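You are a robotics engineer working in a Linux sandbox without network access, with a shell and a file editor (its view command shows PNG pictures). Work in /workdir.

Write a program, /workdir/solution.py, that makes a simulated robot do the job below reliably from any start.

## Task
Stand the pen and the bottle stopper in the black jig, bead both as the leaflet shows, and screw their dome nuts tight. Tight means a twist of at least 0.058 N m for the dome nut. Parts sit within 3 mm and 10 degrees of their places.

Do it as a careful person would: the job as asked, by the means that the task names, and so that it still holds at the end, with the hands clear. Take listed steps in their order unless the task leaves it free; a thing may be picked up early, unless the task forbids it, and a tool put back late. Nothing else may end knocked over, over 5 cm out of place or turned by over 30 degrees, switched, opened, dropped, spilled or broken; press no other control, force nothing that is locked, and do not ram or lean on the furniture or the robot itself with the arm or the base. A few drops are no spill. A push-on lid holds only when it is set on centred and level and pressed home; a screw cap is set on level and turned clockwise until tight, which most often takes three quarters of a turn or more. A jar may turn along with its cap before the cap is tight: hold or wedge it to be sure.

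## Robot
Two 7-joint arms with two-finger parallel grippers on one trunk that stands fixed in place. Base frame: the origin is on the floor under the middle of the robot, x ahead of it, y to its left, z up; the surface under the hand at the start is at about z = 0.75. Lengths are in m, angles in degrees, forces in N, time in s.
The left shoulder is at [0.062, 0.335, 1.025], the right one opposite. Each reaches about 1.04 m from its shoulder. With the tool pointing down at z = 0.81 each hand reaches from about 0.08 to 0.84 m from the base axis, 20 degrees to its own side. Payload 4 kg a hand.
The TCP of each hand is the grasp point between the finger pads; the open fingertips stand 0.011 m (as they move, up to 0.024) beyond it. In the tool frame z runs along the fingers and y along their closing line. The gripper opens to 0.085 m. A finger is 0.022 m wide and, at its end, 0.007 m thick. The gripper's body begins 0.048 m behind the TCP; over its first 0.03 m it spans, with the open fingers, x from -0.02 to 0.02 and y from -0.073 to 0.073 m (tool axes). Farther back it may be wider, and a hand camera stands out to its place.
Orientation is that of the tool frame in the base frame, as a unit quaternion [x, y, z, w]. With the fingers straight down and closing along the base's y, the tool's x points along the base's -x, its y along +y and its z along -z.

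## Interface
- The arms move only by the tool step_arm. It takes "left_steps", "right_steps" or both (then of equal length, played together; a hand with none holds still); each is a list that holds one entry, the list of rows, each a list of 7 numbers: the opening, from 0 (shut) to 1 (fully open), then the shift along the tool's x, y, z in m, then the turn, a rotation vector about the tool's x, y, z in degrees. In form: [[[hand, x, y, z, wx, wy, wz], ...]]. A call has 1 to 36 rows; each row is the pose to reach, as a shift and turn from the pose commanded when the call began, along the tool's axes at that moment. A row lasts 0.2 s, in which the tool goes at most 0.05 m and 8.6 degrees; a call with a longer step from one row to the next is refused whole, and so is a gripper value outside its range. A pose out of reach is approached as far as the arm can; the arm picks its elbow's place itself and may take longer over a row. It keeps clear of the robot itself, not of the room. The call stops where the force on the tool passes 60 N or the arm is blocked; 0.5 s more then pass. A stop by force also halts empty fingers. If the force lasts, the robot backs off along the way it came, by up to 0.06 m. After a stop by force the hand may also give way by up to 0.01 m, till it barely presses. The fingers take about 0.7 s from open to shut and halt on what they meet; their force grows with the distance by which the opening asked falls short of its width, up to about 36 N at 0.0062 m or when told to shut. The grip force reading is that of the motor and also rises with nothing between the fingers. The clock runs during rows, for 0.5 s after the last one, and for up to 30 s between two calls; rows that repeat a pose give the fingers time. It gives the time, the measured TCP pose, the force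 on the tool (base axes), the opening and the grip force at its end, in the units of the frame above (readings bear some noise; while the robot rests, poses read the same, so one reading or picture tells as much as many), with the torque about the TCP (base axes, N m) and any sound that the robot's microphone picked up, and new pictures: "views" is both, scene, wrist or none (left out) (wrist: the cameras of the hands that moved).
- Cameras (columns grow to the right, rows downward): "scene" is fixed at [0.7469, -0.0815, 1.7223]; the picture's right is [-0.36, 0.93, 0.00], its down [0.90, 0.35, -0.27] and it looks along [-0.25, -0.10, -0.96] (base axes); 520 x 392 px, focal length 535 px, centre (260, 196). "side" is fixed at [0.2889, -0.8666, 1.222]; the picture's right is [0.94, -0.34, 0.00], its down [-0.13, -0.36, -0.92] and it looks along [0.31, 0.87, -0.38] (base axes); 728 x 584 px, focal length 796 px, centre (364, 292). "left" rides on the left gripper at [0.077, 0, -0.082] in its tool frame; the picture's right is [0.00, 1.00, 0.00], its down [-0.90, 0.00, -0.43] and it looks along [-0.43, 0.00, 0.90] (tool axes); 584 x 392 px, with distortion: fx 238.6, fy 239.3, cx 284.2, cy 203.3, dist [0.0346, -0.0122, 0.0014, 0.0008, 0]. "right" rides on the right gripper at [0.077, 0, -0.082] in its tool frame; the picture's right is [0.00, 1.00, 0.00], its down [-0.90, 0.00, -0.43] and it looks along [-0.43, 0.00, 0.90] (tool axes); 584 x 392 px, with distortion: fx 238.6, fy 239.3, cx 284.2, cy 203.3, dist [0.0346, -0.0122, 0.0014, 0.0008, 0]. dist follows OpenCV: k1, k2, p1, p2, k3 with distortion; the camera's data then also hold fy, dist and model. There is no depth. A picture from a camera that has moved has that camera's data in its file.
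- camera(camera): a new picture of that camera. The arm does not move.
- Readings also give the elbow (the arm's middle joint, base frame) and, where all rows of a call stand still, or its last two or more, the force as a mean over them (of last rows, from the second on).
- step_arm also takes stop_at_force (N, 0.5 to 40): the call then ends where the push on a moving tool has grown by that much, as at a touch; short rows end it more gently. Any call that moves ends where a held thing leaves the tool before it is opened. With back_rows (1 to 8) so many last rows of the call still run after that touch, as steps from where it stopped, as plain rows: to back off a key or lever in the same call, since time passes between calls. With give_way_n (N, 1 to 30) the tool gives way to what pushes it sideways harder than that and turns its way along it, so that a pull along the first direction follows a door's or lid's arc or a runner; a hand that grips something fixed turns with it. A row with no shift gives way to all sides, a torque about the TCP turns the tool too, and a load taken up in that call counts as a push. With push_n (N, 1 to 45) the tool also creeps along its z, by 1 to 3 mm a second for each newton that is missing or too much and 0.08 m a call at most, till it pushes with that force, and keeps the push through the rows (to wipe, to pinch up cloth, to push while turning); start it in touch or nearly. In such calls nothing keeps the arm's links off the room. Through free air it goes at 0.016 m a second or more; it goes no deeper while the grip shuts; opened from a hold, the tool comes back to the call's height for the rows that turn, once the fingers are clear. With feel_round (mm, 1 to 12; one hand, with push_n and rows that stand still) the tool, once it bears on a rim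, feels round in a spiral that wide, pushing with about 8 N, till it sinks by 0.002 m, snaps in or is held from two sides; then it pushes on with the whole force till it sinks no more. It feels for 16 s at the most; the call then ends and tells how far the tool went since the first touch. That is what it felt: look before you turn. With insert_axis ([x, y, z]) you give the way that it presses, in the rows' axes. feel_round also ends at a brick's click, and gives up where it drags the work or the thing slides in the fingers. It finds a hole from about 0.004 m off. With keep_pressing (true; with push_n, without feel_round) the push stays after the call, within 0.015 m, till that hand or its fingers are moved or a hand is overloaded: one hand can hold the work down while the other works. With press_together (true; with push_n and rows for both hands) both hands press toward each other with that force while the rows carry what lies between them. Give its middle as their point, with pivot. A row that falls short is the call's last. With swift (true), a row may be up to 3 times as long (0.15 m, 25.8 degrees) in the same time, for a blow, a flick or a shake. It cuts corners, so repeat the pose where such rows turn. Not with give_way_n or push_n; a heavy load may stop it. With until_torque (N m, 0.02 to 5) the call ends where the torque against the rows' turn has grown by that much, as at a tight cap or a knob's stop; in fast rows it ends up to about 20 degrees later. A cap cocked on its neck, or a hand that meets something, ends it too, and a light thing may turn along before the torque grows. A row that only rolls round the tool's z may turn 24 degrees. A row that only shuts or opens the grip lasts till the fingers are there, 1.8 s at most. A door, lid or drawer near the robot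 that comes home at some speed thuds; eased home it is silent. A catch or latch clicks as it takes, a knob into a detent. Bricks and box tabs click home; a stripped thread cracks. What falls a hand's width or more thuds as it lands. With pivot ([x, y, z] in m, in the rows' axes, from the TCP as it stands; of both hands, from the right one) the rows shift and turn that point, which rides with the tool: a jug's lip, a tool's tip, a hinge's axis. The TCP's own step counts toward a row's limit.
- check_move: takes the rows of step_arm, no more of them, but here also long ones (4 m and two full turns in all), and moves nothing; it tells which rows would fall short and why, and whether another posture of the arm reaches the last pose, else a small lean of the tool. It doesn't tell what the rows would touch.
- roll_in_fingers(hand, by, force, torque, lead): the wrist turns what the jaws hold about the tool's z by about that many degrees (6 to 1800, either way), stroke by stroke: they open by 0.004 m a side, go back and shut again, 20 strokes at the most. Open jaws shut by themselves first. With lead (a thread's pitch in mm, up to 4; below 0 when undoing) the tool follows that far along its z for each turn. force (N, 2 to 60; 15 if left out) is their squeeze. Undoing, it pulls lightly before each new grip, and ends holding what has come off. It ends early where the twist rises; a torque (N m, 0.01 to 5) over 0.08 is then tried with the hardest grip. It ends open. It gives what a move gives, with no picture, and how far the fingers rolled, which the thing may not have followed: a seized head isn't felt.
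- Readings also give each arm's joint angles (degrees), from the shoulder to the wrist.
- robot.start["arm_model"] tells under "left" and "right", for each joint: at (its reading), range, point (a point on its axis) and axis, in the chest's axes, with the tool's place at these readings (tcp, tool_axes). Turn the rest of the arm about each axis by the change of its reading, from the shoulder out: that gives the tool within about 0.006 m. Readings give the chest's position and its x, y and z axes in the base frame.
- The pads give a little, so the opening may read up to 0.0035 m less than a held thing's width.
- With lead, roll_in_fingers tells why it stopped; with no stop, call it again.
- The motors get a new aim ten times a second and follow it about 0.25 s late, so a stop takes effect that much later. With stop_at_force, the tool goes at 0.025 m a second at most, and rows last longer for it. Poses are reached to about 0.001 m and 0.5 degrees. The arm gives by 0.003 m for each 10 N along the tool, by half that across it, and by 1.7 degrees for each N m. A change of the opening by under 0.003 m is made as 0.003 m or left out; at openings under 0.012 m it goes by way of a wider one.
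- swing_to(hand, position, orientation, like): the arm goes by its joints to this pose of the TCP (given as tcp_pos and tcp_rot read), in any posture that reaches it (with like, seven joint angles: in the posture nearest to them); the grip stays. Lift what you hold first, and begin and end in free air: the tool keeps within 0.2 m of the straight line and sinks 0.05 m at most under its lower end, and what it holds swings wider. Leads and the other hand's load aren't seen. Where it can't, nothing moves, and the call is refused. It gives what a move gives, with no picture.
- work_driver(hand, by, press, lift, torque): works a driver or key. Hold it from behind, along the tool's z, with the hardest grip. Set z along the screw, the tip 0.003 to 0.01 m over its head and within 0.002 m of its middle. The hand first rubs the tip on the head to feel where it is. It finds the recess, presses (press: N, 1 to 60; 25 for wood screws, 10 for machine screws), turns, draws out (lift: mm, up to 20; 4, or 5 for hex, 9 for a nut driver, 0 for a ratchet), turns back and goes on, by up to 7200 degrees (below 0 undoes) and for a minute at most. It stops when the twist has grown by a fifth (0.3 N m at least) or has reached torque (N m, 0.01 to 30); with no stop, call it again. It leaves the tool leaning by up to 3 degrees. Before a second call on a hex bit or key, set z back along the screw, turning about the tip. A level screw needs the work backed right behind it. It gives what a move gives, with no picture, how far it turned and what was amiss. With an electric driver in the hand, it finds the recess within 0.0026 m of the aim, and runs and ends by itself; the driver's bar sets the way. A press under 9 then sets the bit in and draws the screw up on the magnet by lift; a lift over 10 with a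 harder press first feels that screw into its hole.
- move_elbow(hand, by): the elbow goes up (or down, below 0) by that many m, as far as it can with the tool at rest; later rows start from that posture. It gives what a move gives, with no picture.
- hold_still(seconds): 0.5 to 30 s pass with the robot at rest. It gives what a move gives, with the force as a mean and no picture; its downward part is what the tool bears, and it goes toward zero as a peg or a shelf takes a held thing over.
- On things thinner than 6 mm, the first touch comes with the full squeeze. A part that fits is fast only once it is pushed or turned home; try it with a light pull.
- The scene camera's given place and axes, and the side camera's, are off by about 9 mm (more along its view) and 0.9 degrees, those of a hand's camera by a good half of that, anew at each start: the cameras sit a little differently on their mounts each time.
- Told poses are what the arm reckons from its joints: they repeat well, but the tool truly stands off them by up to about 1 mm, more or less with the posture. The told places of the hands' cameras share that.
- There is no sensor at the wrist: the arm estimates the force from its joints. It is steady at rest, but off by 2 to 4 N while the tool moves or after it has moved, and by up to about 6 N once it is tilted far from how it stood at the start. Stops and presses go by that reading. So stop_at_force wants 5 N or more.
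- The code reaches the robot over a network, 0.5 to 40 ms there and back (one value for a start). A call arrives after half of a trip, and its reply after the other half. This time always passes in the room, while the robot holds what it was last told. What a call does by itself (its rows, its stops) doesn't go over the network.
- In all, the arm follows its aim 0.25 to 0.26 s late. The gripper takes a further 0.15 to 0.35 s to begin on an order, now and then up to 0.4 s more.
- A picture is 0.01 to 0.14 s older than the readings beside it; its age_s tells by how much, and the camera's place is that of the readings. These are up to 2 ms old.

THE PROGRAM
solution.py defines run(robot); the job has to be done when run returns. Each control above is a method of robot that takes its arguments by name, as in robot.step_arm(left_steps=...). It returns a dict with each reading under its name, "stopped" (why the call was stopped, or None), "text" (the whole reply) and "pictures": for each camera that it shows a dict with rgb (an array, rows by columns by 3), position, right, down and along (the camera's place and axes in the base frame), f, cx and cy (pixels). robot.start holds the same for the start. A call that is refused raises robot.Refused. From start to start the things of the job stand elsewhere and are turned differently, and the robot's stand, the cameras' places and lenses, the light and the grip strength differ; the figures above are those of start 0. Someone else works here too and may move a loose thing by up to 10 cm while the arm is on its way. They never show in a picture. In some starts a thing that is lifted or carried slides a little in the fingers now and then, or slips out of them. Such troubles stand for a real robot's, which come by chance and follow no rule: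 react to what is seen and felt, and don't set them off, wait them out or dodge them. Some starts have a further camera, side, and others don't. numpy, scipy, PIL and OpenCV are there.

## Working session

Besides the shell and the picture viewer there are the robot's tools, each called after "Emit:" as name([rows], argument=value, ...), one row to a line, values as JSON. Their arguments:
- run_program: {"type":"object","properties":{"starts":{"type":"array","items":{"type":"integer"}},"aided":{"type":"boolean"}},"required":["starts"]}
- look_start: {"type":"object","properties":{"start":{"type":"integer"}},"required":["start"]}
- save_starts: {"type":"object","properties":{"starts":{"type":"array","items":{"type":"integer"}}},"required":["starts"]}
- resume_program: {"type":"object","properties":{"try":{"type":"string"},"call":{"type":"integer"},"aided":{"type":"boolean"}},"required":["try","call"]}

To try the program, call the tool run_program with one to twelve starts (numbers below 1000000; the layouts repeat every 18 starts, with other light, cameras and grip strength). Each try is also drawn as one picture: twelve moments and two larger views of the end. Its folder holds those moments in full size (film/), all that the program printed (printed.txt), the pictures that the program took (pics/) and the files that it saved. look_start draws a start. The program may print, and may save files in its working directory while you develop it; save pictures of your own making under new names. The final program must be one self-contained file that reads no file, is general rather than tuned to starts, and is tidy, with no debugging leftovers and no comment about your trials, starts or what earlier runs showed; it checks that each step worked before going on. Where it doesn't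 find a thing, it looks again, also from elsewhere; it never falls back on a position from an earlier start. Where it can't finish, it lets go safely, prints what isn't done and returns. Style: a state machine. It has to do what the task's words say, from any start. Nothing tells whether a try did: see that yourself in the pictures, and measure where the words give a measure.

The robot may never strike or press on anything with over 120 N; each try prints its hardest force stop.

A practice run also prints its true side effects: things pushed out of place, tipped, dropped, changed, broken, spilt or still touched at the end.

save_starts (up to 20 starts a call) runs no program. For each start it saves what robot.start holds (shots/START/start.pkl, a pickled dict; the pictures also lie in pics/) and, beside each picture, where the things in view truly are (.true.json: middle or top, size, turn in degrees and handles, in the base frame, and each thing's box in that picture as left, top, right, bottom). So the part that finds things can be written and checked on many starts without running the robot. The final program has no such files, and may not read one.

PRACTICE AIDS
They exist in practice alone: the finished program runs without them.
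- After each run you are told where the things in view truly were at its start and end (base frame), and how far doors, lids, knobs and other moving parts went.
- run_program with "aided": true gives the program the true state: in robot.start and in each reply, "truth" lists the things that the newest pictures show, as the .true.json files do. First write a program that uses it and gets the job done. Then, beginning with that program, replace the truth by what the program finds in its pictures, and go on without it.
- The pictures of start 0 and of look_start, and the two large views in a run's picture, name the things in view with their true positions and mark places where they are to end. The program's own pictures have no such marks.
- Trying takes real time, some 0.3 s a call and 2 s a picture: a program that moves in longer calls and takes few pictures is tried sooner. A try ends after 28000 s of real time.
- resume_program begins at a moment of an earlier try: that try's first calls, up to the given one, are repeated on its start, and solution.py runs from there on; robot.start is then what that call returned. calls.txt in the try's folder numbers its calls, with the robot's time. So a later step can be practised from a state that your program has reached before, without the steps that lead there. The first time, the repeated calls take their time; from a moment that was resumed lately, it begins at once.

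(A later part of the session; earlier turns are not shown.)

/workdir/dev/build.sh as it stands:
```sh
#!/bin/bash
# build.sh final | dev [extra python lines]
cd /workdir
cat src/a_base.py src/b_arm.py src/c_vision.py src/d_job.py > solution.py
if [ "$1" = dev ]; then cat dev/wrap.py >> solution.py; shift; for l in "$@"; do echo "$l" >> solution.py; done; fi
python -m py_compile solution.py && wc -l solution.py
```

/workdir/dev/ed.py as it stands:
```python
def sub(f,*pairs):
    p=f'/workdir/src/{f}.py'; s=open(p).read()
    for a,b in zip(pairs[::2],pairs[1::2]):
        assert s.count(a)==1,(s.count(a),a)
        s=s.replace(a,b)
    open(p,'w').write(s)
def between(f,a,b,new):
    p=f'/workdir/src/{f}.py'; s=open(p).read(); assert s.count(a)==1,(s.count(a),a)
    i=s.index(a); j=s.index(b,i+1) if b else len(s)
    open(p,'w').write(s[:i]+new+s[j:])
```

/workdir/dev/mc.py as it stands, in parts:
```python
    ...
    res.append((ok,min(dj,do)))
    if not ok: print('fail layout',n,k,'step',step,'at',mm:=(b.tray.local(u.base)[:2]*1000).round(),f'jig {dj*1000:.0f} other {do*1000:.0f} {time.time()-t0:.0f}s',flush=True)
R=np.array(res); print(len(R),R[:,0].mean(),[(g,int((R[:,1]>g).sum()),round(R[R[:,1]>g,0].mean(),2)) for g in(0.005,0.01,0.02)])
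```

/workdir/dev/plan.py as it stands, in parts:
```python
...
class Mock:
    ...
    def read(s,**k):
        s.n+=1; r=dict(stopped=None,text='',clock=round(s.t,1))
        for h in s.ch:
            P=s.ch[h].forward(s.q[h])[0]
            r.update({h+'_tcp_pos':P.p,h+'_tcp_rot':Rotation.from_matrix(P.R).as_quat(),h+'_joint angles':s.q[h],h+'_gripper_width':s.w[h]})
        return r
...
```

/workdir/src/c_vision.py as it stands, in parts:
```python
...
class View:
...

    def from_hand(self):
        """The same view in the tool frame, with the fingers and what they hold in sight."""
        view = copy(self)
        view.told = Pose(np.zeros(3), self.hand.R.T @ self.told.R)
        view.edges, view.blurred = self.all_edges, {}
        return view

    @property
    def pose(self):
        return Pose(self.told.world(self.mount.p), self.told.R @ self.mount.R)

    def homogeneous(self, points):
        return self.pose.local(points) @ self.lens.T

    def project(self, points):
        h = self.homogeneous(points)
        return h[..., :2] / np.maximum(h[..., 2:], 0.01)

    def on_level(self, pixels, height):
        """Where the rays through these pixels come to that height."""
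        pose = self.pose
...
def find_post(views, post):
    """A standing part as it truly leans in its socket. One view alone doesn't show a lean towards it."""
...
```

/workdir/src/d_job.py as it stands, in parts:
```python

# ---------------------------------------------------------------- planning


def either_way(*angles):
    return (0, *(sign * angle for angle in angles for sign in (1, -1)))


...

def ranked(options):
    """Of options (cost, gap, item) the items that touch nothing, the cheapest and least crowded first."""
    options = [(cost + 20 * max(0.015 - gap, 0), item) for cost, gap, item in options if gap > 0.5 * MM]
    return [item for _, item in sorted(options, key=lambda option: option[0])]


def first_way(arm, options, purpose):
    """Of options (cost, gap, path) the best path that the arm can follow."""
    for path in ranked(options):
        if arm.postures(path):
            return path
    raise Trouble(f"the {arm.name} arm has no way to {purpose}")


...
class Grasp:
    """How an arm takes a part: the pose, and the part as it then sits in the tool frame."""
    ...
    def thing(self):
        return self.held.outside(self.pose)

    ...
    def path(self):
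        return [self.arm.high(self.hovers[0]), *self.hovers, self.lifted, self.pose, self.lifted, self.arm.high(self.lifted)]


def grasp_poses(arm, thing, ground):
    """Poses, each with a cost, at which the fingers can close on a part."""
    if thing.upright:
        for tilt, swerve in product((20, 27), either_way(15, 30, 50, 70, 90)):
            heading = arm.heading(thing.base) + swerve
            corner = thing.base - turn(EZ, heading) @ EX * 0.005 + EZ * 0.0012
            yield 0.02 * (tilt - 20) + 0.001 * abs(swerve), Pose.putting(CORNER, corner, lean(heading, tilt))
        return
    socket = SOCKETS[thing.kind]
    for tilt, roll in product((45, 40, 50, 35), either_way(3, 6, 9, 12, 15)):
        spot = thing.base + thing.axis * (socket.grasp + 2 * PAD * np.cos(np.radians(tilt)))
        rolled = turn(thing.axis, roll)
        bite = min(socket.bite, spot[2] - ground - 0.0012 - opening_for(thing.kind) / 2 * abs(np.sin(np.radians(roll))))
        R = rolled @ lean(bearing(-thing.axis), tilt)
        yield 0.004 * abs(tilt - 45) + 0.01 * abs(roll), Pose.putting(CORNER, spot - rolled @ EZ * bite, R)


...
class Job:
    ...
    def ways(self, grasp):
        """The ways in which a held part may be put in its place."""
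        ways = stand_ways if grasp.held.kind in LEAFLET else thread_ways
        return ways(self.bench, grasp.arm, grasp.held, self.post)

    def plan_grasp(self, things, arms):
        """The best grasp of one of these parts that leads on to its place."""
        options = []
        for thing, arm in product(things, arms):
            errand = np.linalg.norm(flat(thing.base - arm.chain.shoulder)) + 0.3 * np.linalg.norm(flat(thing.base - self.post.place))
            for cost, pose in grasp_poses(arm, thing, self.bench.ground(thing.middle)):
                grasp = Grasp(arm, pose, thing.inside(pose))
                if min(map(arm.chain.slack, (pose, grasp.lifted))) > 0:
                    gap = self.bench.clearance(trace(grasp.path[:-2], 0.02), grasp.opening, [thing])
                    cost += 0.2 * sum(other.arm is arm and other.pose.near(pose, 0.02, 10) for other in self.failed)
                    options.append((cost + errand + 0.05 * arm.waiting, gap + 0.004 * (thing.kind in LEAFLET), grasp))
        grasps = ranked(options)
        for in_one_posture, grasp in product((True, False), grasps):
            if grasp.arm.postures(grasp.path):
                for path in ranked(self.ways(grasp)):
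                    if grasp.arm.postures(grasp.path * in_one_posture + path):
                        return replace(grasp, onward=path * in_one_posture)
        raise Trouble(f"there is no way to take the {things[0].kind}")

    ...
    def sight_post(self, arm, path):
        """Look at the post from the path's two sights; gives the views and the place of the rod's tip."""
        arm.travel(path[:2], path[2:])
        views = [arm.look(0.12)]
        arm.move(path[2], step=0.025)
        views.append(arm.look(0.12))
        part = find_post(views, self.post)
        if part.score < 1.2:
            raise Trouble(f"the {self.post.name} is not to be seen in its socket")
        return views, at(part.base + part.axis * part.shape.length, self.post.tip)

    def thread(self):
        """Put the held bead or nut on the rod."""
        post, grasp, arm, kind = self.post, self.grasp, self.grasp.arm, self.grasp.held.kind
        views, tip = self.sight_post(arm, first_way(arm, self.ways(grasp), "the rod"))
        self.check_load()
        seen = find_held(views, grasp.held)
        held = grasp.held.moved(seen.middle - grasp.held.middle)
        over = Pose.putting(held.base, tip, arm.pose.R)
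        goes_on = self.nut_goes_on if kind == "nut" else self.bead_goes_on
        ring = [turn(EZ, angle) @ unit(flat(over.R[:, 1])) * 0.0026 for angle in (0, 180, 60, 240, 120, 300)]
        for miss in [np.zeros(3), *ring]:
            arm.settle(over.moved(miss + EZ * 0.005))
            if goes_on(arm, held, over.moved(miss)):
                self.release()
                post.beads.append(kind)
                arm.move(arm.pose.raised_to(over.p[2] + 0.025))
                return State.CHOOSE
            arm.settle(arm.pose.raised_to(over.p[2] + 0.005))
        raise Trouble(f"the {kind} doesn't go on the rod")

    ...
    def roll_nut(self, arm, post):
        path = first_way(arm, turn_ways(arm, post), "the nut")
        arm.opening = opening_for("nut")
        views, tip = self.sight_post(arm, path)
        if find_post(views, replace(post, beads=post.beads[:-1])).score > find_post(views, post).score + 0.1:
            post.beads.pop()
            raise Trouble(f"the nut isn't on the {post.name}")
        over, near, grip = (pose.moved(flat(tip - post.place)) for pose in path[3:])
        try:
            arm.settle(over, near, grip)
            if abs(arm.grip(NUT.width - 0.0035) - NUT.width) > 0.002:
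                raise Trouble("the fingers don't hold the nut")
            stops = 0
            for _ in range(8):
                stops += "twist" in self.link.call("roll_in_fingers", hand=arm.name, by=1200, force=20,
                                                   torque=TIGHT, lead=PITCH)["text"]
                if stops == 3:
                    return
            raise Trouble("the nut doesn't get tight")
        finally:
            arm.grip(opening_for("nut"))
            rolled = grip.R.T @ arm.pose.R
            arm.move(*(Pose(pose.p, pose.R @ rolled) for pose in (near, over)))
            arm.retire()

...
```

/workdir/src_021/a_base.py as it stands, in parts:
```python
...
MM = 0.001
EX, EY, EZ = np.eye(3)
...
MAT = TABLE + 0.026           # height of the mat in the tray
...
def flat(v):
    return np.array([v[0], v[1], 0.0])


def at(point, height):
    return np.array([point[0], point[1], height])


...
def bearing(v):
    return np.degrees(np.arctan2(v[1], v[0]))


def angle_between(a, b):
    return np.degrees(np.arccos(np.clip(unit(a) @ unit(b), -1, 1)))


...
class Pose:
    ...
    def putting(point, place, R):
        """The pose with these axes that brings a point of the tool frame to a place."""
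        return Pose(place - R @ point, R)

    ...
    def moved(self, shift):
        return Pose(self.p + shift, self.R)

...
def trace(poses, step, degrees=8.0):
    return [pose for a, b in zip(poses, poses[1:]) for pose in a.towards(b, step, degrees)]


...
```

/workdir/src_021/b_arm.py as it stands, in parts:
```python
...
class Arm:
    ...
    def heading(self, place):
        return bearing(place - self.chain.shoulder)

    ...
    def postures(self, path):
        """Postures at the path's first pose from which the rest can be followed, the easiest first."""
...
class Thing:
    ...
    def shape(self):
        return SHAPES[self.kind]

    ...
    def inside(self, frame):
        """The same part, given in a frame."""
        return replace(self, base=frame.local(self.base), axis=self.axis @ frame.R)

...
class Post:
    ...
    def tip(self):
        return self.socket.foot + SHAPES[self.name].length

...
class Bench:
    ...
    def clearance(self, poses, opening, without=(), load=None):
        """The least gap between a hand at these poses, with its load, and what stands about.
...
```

```bash
cd /workdir && cp -r src src_028 && python - <<'E'
exec(open('dev/ed.py').read())
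sub('b_arm','''    @property
    def upright(self):''','''    @property
    def end(self):
        return self.base + self.axis * self.shape.length

    @property
    def upright(self):''')
sub('d_job','''        """Look at the post from the path's two sights; gives the views and the place of the rod's tip."""''',
'''        """Look at the post from the path's two sights; gives the views and the part as it stands there."""''',
'''        return views, at(part.base + part.axis * part.shape.length, self.post.tip)''','''        return views, part''',
'''        views, tip = self.sight_post(arm, first_way(arm, self.ways(grasp), "the rod"))''','''        views, part = self.sight_post(arm, first_way(arm, self.ways(grasp), "the rod"))''',
'''        over = Pose.putting(held.base, tip, arm.pose.R)''','''        over = Pose.putting(held.base, at(part.end, post.tip), arm.pose.R)''',
'''        views, tip = self.sight_post(arm, path)
        if find_post(views, replace(post, beads=post.beads[:-1])).score > find_post(views, post).score + 0.1:''',
'''        views, part = self.sight_post(arm, path)
        if find_post(views, replace(post, beads=post.beads[:-1])).score > part.score + 0.1:''',
'''pose.moved(flat(tip - post.place))''','''pose.moved(flat(part.end - post.place))''',
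'''either_way(15, 30, 50, 70, 90)):''','''either_way(10, 20, 30, 45, 60, 75, 90, 110)):''')
E
(timeout 550 python dev/mc.py 1 150 > /tmp/mc1.txt 2>&1 & timeout 550 python dev/mc.py 2 150 > /tmp/mc2.txt 2>&1; wait); cat /tmp/mc1.txt /tmp/mc2.txt; cat dev/plan.py
```

```text
fail layout 5 yellow step 11 at [ 46. -54.] jig 3 other 17 0s
150 0.9933333333333333 [(0.005, 139, np.float64(1.0)), (0.01, 120, np.float64(1.0)), (0.02, 88, np.float64(1.0))]
fail layout 8 blue step 7 at [93. 84.] jig 52 other 11 0s
fail layout 8 gold step 9 at [  51. -118.] jig 40 other 14 0s
fail layout 3 gold step 6 at [67. 36.] jig 27 other 15 0s
150 0.98 [(0.005, 138, np.float64(0.98)), (0.01, 123, np.float64(0.98)), (0.02, 78, np.float64(1.0))]
import pickle,json,sys,time
for f in ('a_base','b_arm','c_vision','d_job'): exec(open(f'/workdir/src/{f}.py').read())
class Refused(Exception): pass
class Mock:
    Refused=Refused
    def __init__(s,n):
        s.start=pickle.load(open(f'/workdir/shots/{n}/start.pkl','rb')); s.t=0; s.n=0; s.swings=0; s.minm=99
        s.ch={h:Chain(s.start,h) for h in('left','right')}; s.q={h:np.array(s.start[h+'_joint angles'],float) for h in s.ch}; s.w={h:0.085 for h in s.ch}
    def read(s,**k):
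        s.n+=1; r=dict(stopped=None,text='',clock=round(s.t,1))
        for h in s.ch:
            P=s.ch[h].forward(s.q[h])[0]
            r.update({h+'_tcp_pos':P.p,h+'_tcp_rot':Rotation.from_matrix(P.R).as_quat(),h+'_joint angles':s.q[h],h+'_gripper_width':s.w[h]})
        return r
    def step_arm(s,left_steps=None,right_steps=None,**o):
        h='left' if left_steps else 'right'; rows=(left_steps or right_steps)[0]; assert len(rows)<=36
        P=s.ch[h].forward(s.q[h])[0]; last=P
        for r in rows:
            Q=Pose(P.world(r[1:4]),P.R@Rotation.from_rotvec(r[4:],degrees=True).as_matrix())
            assert Q.near(last,0.05,8.6); s.t+=0.2; last=Q
            q=s.ch[h].follow(Q,s.q[h]); assert q is not None,'reach'
            m=np.minimum(q-s.ch[h].limits[:,0],s.ch[h].limits[:,1]-q).min(); s.minm=min(s.minm,m); assert m>0,('limit',q); s.q[h]=q
        s.t+=0.5; s.w[h]=rows[-1][0]*0.085; return s.read()
    def swing_to(s,hand,position,orientation,like): s.t+=3.4; s.g=min(getattr(s,"g",9),[a for a in s.job.arms if a.name==hand][0].sweep_gap(s.q[hand],np.array(like))); s.q[hand]=np.array(like); s.swings+=1; return s.read()
OFF={0:(0,0),1:(0,.1),3:(.1,0),4:(.05,-.05),5:(.05,0),6:(.05,.05),8:(.1,.1),9:(0,-.05),12:(0,.15),17:(.1,.15)}
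BE=[('silver',.522,-.205),('pink',.57,-.205),('yellow',.618,-.205),('nut',.666,-.205),('gold',.547,-.26),('gold',.595,-.26),('gold',.643,-.26),('teal',.522,.065),('silver',.57,.065),('blue',.618,.065),('gold',.666,.065),('nut',.547,.12),('white',.595,.12),('purple',.643,.12)]
def setup(n):
    m=Mock(n); j=m.job=Job(m); b=j.bench; d=np.array([*OFF[n],0]); b.tray=Pose(d+[.592,-.07,0],np.eye(3)); b.set_jig(Pose(d+[.595,-.07,0],np.eye(3)))
    b.loose=[Thing('pen',d+[.676,.015,.794],-EY),Thing('stopper',d+[.512,-.012,.794],-EY)]
    for t in b.loose: b.note_rests(t)
    b.loose+=[Thing(k,d+[x,y,MAT]) for k,x,y in BE]
    return m,j
def dry(n,verbose):
    m,j=setup(n); b=j.bench; out=[]; t0=time.time()
    for a in j.arms: a.opening=0.035; a.retire()
    j.look_from=lambda arm,pose:(arm.partner.retire(),arm.travel([arm.high(pose),pose]))
    for x,y in product((0.62,0.45),either_way(0.25)): a=j.arms[y<0]; j.look_from(a,overlooking(a,[x,y],CRUISE+0.10))
    for a in j.arms:
        s=a.chain.side; j.look_from(a,overlooking(a,b.tray.world([0,0.05*s,0]),CRUISE+0.02))
        for sw,sh in ((-30,0.19),(30,0.13)): p=b.tray.world([0,sh*s,0]); j.look_from(a,overlooking(a,p,MAT+0.125,a.heading(p)+sw))
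        for x,y,sw in ((0,0.10,0),(0.03,0.18,30),(-0.05,0.03,-20),(-0.04,0.2,-20)): j.look_from(a,overlooking(a,b.tray.world([x,y*s,0]),CRUISE,-sw*s))
    sw0=m.swings
    while (st:=j.choose()) is not State.FINISH:
        p=j.post
        if st is State.TIGHTEN:
            t=min(j.arms,key=lambda a:np.linalg.norm(flat(p.place-a.chain.shoulder))); h=t.partner; t.retire()
            w=first_way(h,hold_ways(b,h,p),'hold'); h.opening=opening_for(p.name)+.005; h.travel(w[:2],w[2:]); h.move(w[2])
            u=first_way(t,turn_ways(t,p),'nut'); t.opening=opening_for('nut'); t.travel(u[:2],u[2:]); t.move(*u[2:]); t.move(u[4],u[3]); t.retire(); h.move(w[1]); p.tight=True
            out.append(f"T {t.name[0]} lean {angle_between(u[-1].R[:,2],-EZ):.1f} hold {bearing(w[2].R[:,2]):.0f}"); continue
        g=j.grasp; a=g.arm; a.partner.retire(); a.opening=g.opening; k=g.held.kind
        th=[t for t in b.loose if np.linalg.norm(t.middle-g.thing.middle)<MM][0]; gap=b.clearance(trace(g.path[:-2],0.02),g.opening,[th])
        a.travel(g.path[:2],g.path[2:]+g.onward); a.move(*g.path[2:-1]); b.loose.remove(th)
        w=first_way(a,j.ways(g),'put')
        if k in BEADS: a.travel(w[:2],w[2:]); a.move(*w[2:]); p.beads.append(k); a.move(w[3].moved(EZ*0.025))
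        else:
            lg=b.clearance(trace([*g.path[-2:],w[0]],0.02)[2:],0.02,load=g.held)
            a.travel(w[:1],w[1:]); o=a.partner; o.opening=STROKE; ww=first_way(o,watch_ways(b,o,p,w[1]),'watch'); o.travel(ww); a.move(*w[1:3]); og=(np.linalg.norm(a.balls()[0][:,None]-o.balls()[0],axis=2)-a.balls()[1][:,None]-o.balls()[1]).min(); a.move(w[3]); p.stands=True; o.retire()
            out.append(f"{k} {a.name[0]} roll {np.degrees(np.arcsin(g.pose.R[2,1])):.0f} tilt {angle_between(g.pose.R[:,2],-EZ):.0f} gap {gap*1000:.0f} hd {bearing(w[1].R[:,2]):.0f} one {len(g.onward)>0} loadgap {lg*1000:.0f} watch {bearing(ww[1].R[:,2]):.0f} {np.linalg.norm(flat(ww[1].p-p.place)):.2f} og {og*1000:.0f}")
        if verbose: print(k,a.name,round(gap,3),m.swings,round(m.t))
    print(n,'t',round(m.t),'swings',sw0,m.swings-sw0,"margin",round(m.minm),"gap",round(m.g,3),f'{time.time()-t0:.0f}s\n   ','\n    '.join(out[:2]),out[2:])
if __name__=='__main__':
  for n in map(int,sys.argv[1:]):
    try: dry(n,len(sys.argv)==2)
    except Exception as e: import traceback; print(n,traceback.format_exc()[-1100:])
```

```bash
cd /workdir && cat > dev/mc3.py <<'E'
src=open('/workdir/dev/mc.py').read()
src=src.replace("    if not ok: print(","    if not ok: why(j,u)\n    if not ok: print(")
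src=src.replace("rng=np","""def why(j,thing):
    for extra in (0.014,0.008):
        rows=[]
        for arm in j.arms:
            for cost,pose in grasp_poses(arm,thing,MAT):
                g=Grasp(arm,pose,thing.inside(pose))
                if min(map(arm.chain.slack,(pose,g.lifted)))>0:
                    rows.append((round(j.bench.clearance(trace(g.path[:-2],0.02),thing.shape.width+extra,[thing])*1000,1),round(j.bench.clearance([pose],thing.shape.width+extra,[thing])*1000,1),arm.name,round(bearing(pose.R[:,0])-arm.heading(thing.base)),round(angle_between(pose.R[:,2],-EZ)),len(arm.postures(g.path))))
        print('   ',extra,len(rows),[tuple(map(str,r)) for r in sorted(rows,reverse=True)[:4]])
rng=np""",1)
exec(src)
E
(timeout 550 python dev/mc3.py 3 300 > /tmp/mc1.txt 2>&1 & timeout 550 python dev/mc3.py 2 300 > /tmp/mc2.txt 2>&1; wait); cat /tmp/mc1.txt /tmp/mc2.txt | tr -d "'"
```

```text
    0.014 64 [(0.0, 0.0, right, 90, 27, 6), (-1.4, -1.4, right, 90, 20, 6), (-2.2, -2.2, left, -90, 27, 6), (-4.4, -4.4, right, 110, 20, 3)]
    0.008 64 [(2.2, 2.2, right, 90, 27, 6), (-0.3, -0.3, right, 90, 20, 6), (-0.7, -0.7, left, -90, 27, 6), (-2.6, -2.6, right, 75, 27, 6)]
fail layout 1 yellow step 11 at [ 47. -47.] jig 5 other 17 26s
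    0.014 40 [(-8.9, -8.9, left, -60, 27, 6), (-11.6, -11.6, left, -60, 20, 7), (-12.0, -12.0, right, 45, 27, 7), (-16.5, -14.1, right, 10, 20, 4)]
    0.008 40 [(-7.8, -7.8, left, -60, 27, 6), (-10.9, -10.9, left, -60, 20, 7), (-12.0, -12.0, right, 45, 27, 7), (-15.5, -15.5, right, 45, 20, 7)]
fail layout 17 nut step 12 at [ 66. -44.] jig 26 other 38 17s
    0.014 54 [(-2.5, -2.5, right, 90, 27, 6), (-4.6, -4.6, right, 90, 20, 6), (-7.3, -7.3, right, 75, 27, 6), (-10.2, -10.2, right, 75, 20, 7)]
    0.008 54 [(-2.0, -2.0, right, 90, 27, 6), (-3.4, -3.4, right, 90, 20, 6), (-5.3, -5.3, right, 75, 27, 6), (-9.3, -9.3, right, 75, 20, 7)]
fail layout 6 nut step 13 at [ 43. -49.] jig 3 other 15 19s
    0.014 42 [(-3.0, -3.0, right, 60, 27, 6), (-7.2, -7.2, right, 60, 20, 7), (-12.0, -12.0, right, 45, 27, 7), (-13.4, -13.4, left, -60, 27, 6)]
    0.008 42 [(-0.7, -0.7, right, 60, 27, 6), (-6.8, -6.8, right, 60, 20, 7), (-12.0, -12.0, right, 45, 27, 7), (-12.7, -12.7, left, -60, 27, 6)]
fail layout 8 nut step 13 at [ 58. -52.] jig 18 other 31 15s
    0.014 42 [(-2.8, -2.8, left, -60, 27, 6), (-4.2, -4.2, left, -75, 20, 7), (-4.3, -4.3, left, -75, 27, 6), (-7.0, -7.0, left, -60, 20, 7)]
    0.008 42 [(0.1, 0.1, left, -60, 27, 6), (-1.2, -1.2, left, -75, 20, 7), (-1.3, -1.3, left, -75, 27, 6), (-6.7, -6.7, left, -60, 20, 7)]
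fail layout 8 gold step 6 at [55. 54.] jig 16 other 13 17s
    0.014 44 [(-0.9, -0.9, right, 60, 27, 6), (-4.5, -4.5, right, 60, 20, 7), (-8.5, -8.5, right, 45, 27, 7), (-14.0, -14.0, right, 45, 20, 7)]
    0.008 44 [(1.1, 1.1, right, 60, 27, 6), (-3.5, -3.5, right, 60, 20, 7), (-7.0, -7.0, right, 45, 27, 7), (-12.3, -12.3, right, 45, 20, 7)]
fail layout 17 yellow step 11 at [ 47. -61.] jig 5 other 21 16s
300 0.98 [(0.005, 287, np.float64(0.99)), (0.01, 251, np.float64(0.99)), (0.02, 176, np.float64(0.99))]
    0.014 27 [(-0.7, -0.7, left, -60, 27, 6), (-2.0, -2.0, left, -60, 20, 7), (-3.2, -3.2, left, -45, 27, 7), (-4.4, -4.4, left, -45, 20, 7)]
    0.008 27 [(0.8, 0.8, left, -60, 27, 6), (-0.6, -0.6, left, -60, 20, 7), (-1.8, -1.8, left, -45, 27, 7), (-2.1, -2.1, left, 10, 20, 8)]
fail layout 8 blue step 7 at [93. 84.] jig 52 other 11 25s
    0.014 42 [(-1.1, -1.1, right, 30, 27, 5), (-1.4, -1.4, right, 30, 20, 5), (-1.7, -1.7, right, -10, 27, 8), (-2.1, -2.1, right, -45, 20, 8)]
    0.008 42 [(1.7, 1.7, right, 30, 27, 5), (1.4, 1.4, right, 30, 20, 5), (0.3, 0.3, right, 45, 20, 7), (0.3, 0.3, right, 20, 20, 5)]
fail layout 8 gold step 9 at [  51. -118.] jig 40 other 14 15s
    0.014 40 [(-1.5, -0.6, right, 60, 27, 6), (-5.4, -5.4, right, 60, 20, 7), (-11.7, -11.7, right, 45, 27, 7), (-15.0, -11.8, left, -20, 20, 4)]
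    0.008 40 [(-1.5, -0.6, right, 60, 27, 6), (-4.2, -4.2, right, 60, 20, 7), (-10.3, -10.3, right, 45, 27, 7), (-15.5, -14.1, right, 10, 20, 4)]
fail layout 3 gold step 6 at [67. 36.] jig 27 other 15 14s
    0.014 44 [(-3.8, -3.8, left, -60, 27, 6), (-4.4, -4.4, left, -60, 20, 7), (-7.0, -7.0, left, -45, 27, 7), (-9.0, -9.0, left, -45, 20, 7)]
    0.008 44 [(-1.8, -1.8, left, -60, 27, 6), (-2.1, -2.1, left, -60, 20, 7), (-4.2, -4.2, left, -45, 27, 7), (-8.4, -8.4, left, -45, 20, 7)]
fail layout 3 blue step 7 at [57. 60.] jig 15 other 10 17s
    0.014 56 [(-2.8, -2.8, left, -45, 27, 7), (-4.8, -4.8, left, -90, 27, 6), (-5.0, -5.0, left, -75, 20, 7), (-5.3, -5.3, left, -90, 20, 6)]
    0.008 56 [(-2.5, -2.5, left, -90, 27, 6), (-2.9, -2.9, left, -90, 20, 6), (-3.6, -3.6, left, -45, 27, 7), (-3.8, -3.8, left, -75, 27, 6)]
fail layout 12 gold step 6 at [60. 67.] jig 20 other 9 19s
    0.014 25 [(0.4, 0.4, left, -10, 27, 5), (0.4, 0.4, left, -20, 27, 4), (0.3, 0.3, left, -10, 20, 4), (0.2, 0.2, left, -20, 20, 4)]
    0.008 25 [(3.3, 3.3, left, -20, 27, 4), (3.1, 3.1, left, -20, 20, 4), (1.7, 1.7, left, -10, 27, 5), (1.7, 1.7, left, -30, 27, 6)]
fail layout 8 gold step 6 at [100.  86.] jig 61 other 17 9s
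    0.014 56 [(6.8, 6.8, right, 110, 20, 0), (5.6, 5.6, right, 110, 27, 0), (0.1, 0.1, right, 90, 20, 6), (-1.0, -1.0, left, 30, 27, 8)]
    0.008 56 [(4.7, 4.7, right, 110, 20, 0), (3.3, 3.3, right, 110, 27, 0), (-1.5, -1.5, right, 90, 20, 6), (-1.8, -1.8, left, 20, 20, 8)]
fail layout 6 pink step 0 at [  10. -122.] jig 37 other 2 19s
300 0.9766666666666667 [(0.005, 274, np.float64(0.98)), (0.01, 242, np.float64(0.98)), (0.02, 160, np.float64(1.0))]
```

```bash
cd /workdir && python - <<'E'
exec(open('dev/ed.py').read())
sub('d_job','''def ranked(options):
    """Of options (cost, gap, item) the items that touch nothing, the cheapest and least crowded first."""
    options = [(cost + 20 * max(0.015 - gap, 0), item) for cost, gap, item in options if gap > 0.5 * MM]''',
'''def ranked(options, least=CLEAR):
    """Of options (cost, gap, item) the items that leave the least gap or more, the cheapest and least crowded first."""
    options = [(cost + 20 * max(0.015 - gap, 0), item) for cost, gap, item in options if gap > least]''',
'''# ---------------------------------------------------------------- planning

''','''# ---------------------------------------------------------------- planning

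CLEAR = 0.5 * MM              # the gap that is kept between the hand's balls and what stands about
CRAMPED = -4 * MM             # the same where there is no other way; the balls are larger than the hand

''',
'''        grasps = ranked(options)
        for in_one_posture, grasp in product((True, False), grasps):
            if grasp.arm.postures(grasp.path):
                for path in ranked(self.ways(grasp)):
                    if grasp.arm.postures(grasp.path * in_one_posture + path):
                        return replace(grasp, onward=path * in_one_posture)
''','''        for least, in_one_posture in ((CLEAR, True), (CLEAR, False), (CRAMPED, False)):
            for grasp in ranked(options, least):
                for path in ranked(self.ways(grasp)) if grasp.arm.postures(grasp.path) else ():
                    if grasp.arm.postures(grasp.path * in_one_posture + path):
                        return replace(grasp, onward=path * in_one_posture)
''')
E
(timeout 550 python dev/mc.py 3 200 > /tmp/mc1.txt 2>&1 & timeout 550 python dev/mc2.py 2 25 pen > /tmp/mc2.txt 2>&1; wait); cat /tmp/mc1.txt; tail -1 /tmp/mc2.txt
```

```text
fail layout 17 nut step 12 at [ 66. -44.] jig 26 other 38 0s
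200 0.995 [(0.005, 193, np.float64(0.99)), (0.01, 171, np.float64(0.99)), (0.02, 120, np.float64(0.99))]
25 0.8 5.2
```

```bash
cd /workdir && dev/build.sh dev "QUIET = 5000" && python -c "print([n%18 for n in (1009,2018,3028,4037,5047,6056,7066,8075,9085,10094,11104,12113)])"; python dev/plan.py 0 8 17 | cut -c1-200; df -h /workdir | tail -1
```

```text
1872 solution.py
[1, 2, 4, 5, 7, 8, 10, 11, 13, 14, 16, 17]
0 t 402 swings 16 28 margin 8 gap 0.015 19s
    pen r roll 6 tilt 35 gap 8 hd 20 one True loadgap 43 watch -70 0.14 og 52
    stopper r roll 9 tilt 36 gap 10 hd -7 one True loadgap 56 watch -97 0.14 og 48 ['T r lean 0.0 hold -30', 'T r lean 0.0 hold -10']
8 t 420 swings 16 34 margin 15 gap 0.03 19s
    pen r roll 6 tilt 35 gap 8 hd 43 one True loadgap 52 watch -47 0.14 og 52
    stopper r roll 12 tilt 46 gap 11 hd 37 one True loadgap 63 watch -53 0.14 og 46 ['T l lean 1.5 hold 20', 'T r lean 4.5 hold -10']
17 t 409 swings 16 32 margin 13 gap 0.013 19s
    pen r roll 9 tilt 36 gap 6 hd 46 one True loadgap 52 watch -44 0.14 og 52
    stopper r roll 12 tilt 46 gap 11 hd 40 one True loadgap 63 watch -50 0.14 og 46 ['T l lean 0.0 hold 20', 'T l lean 2.5 hold 30']
/dev/vda        252G  3.6G   78G   5% /
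```

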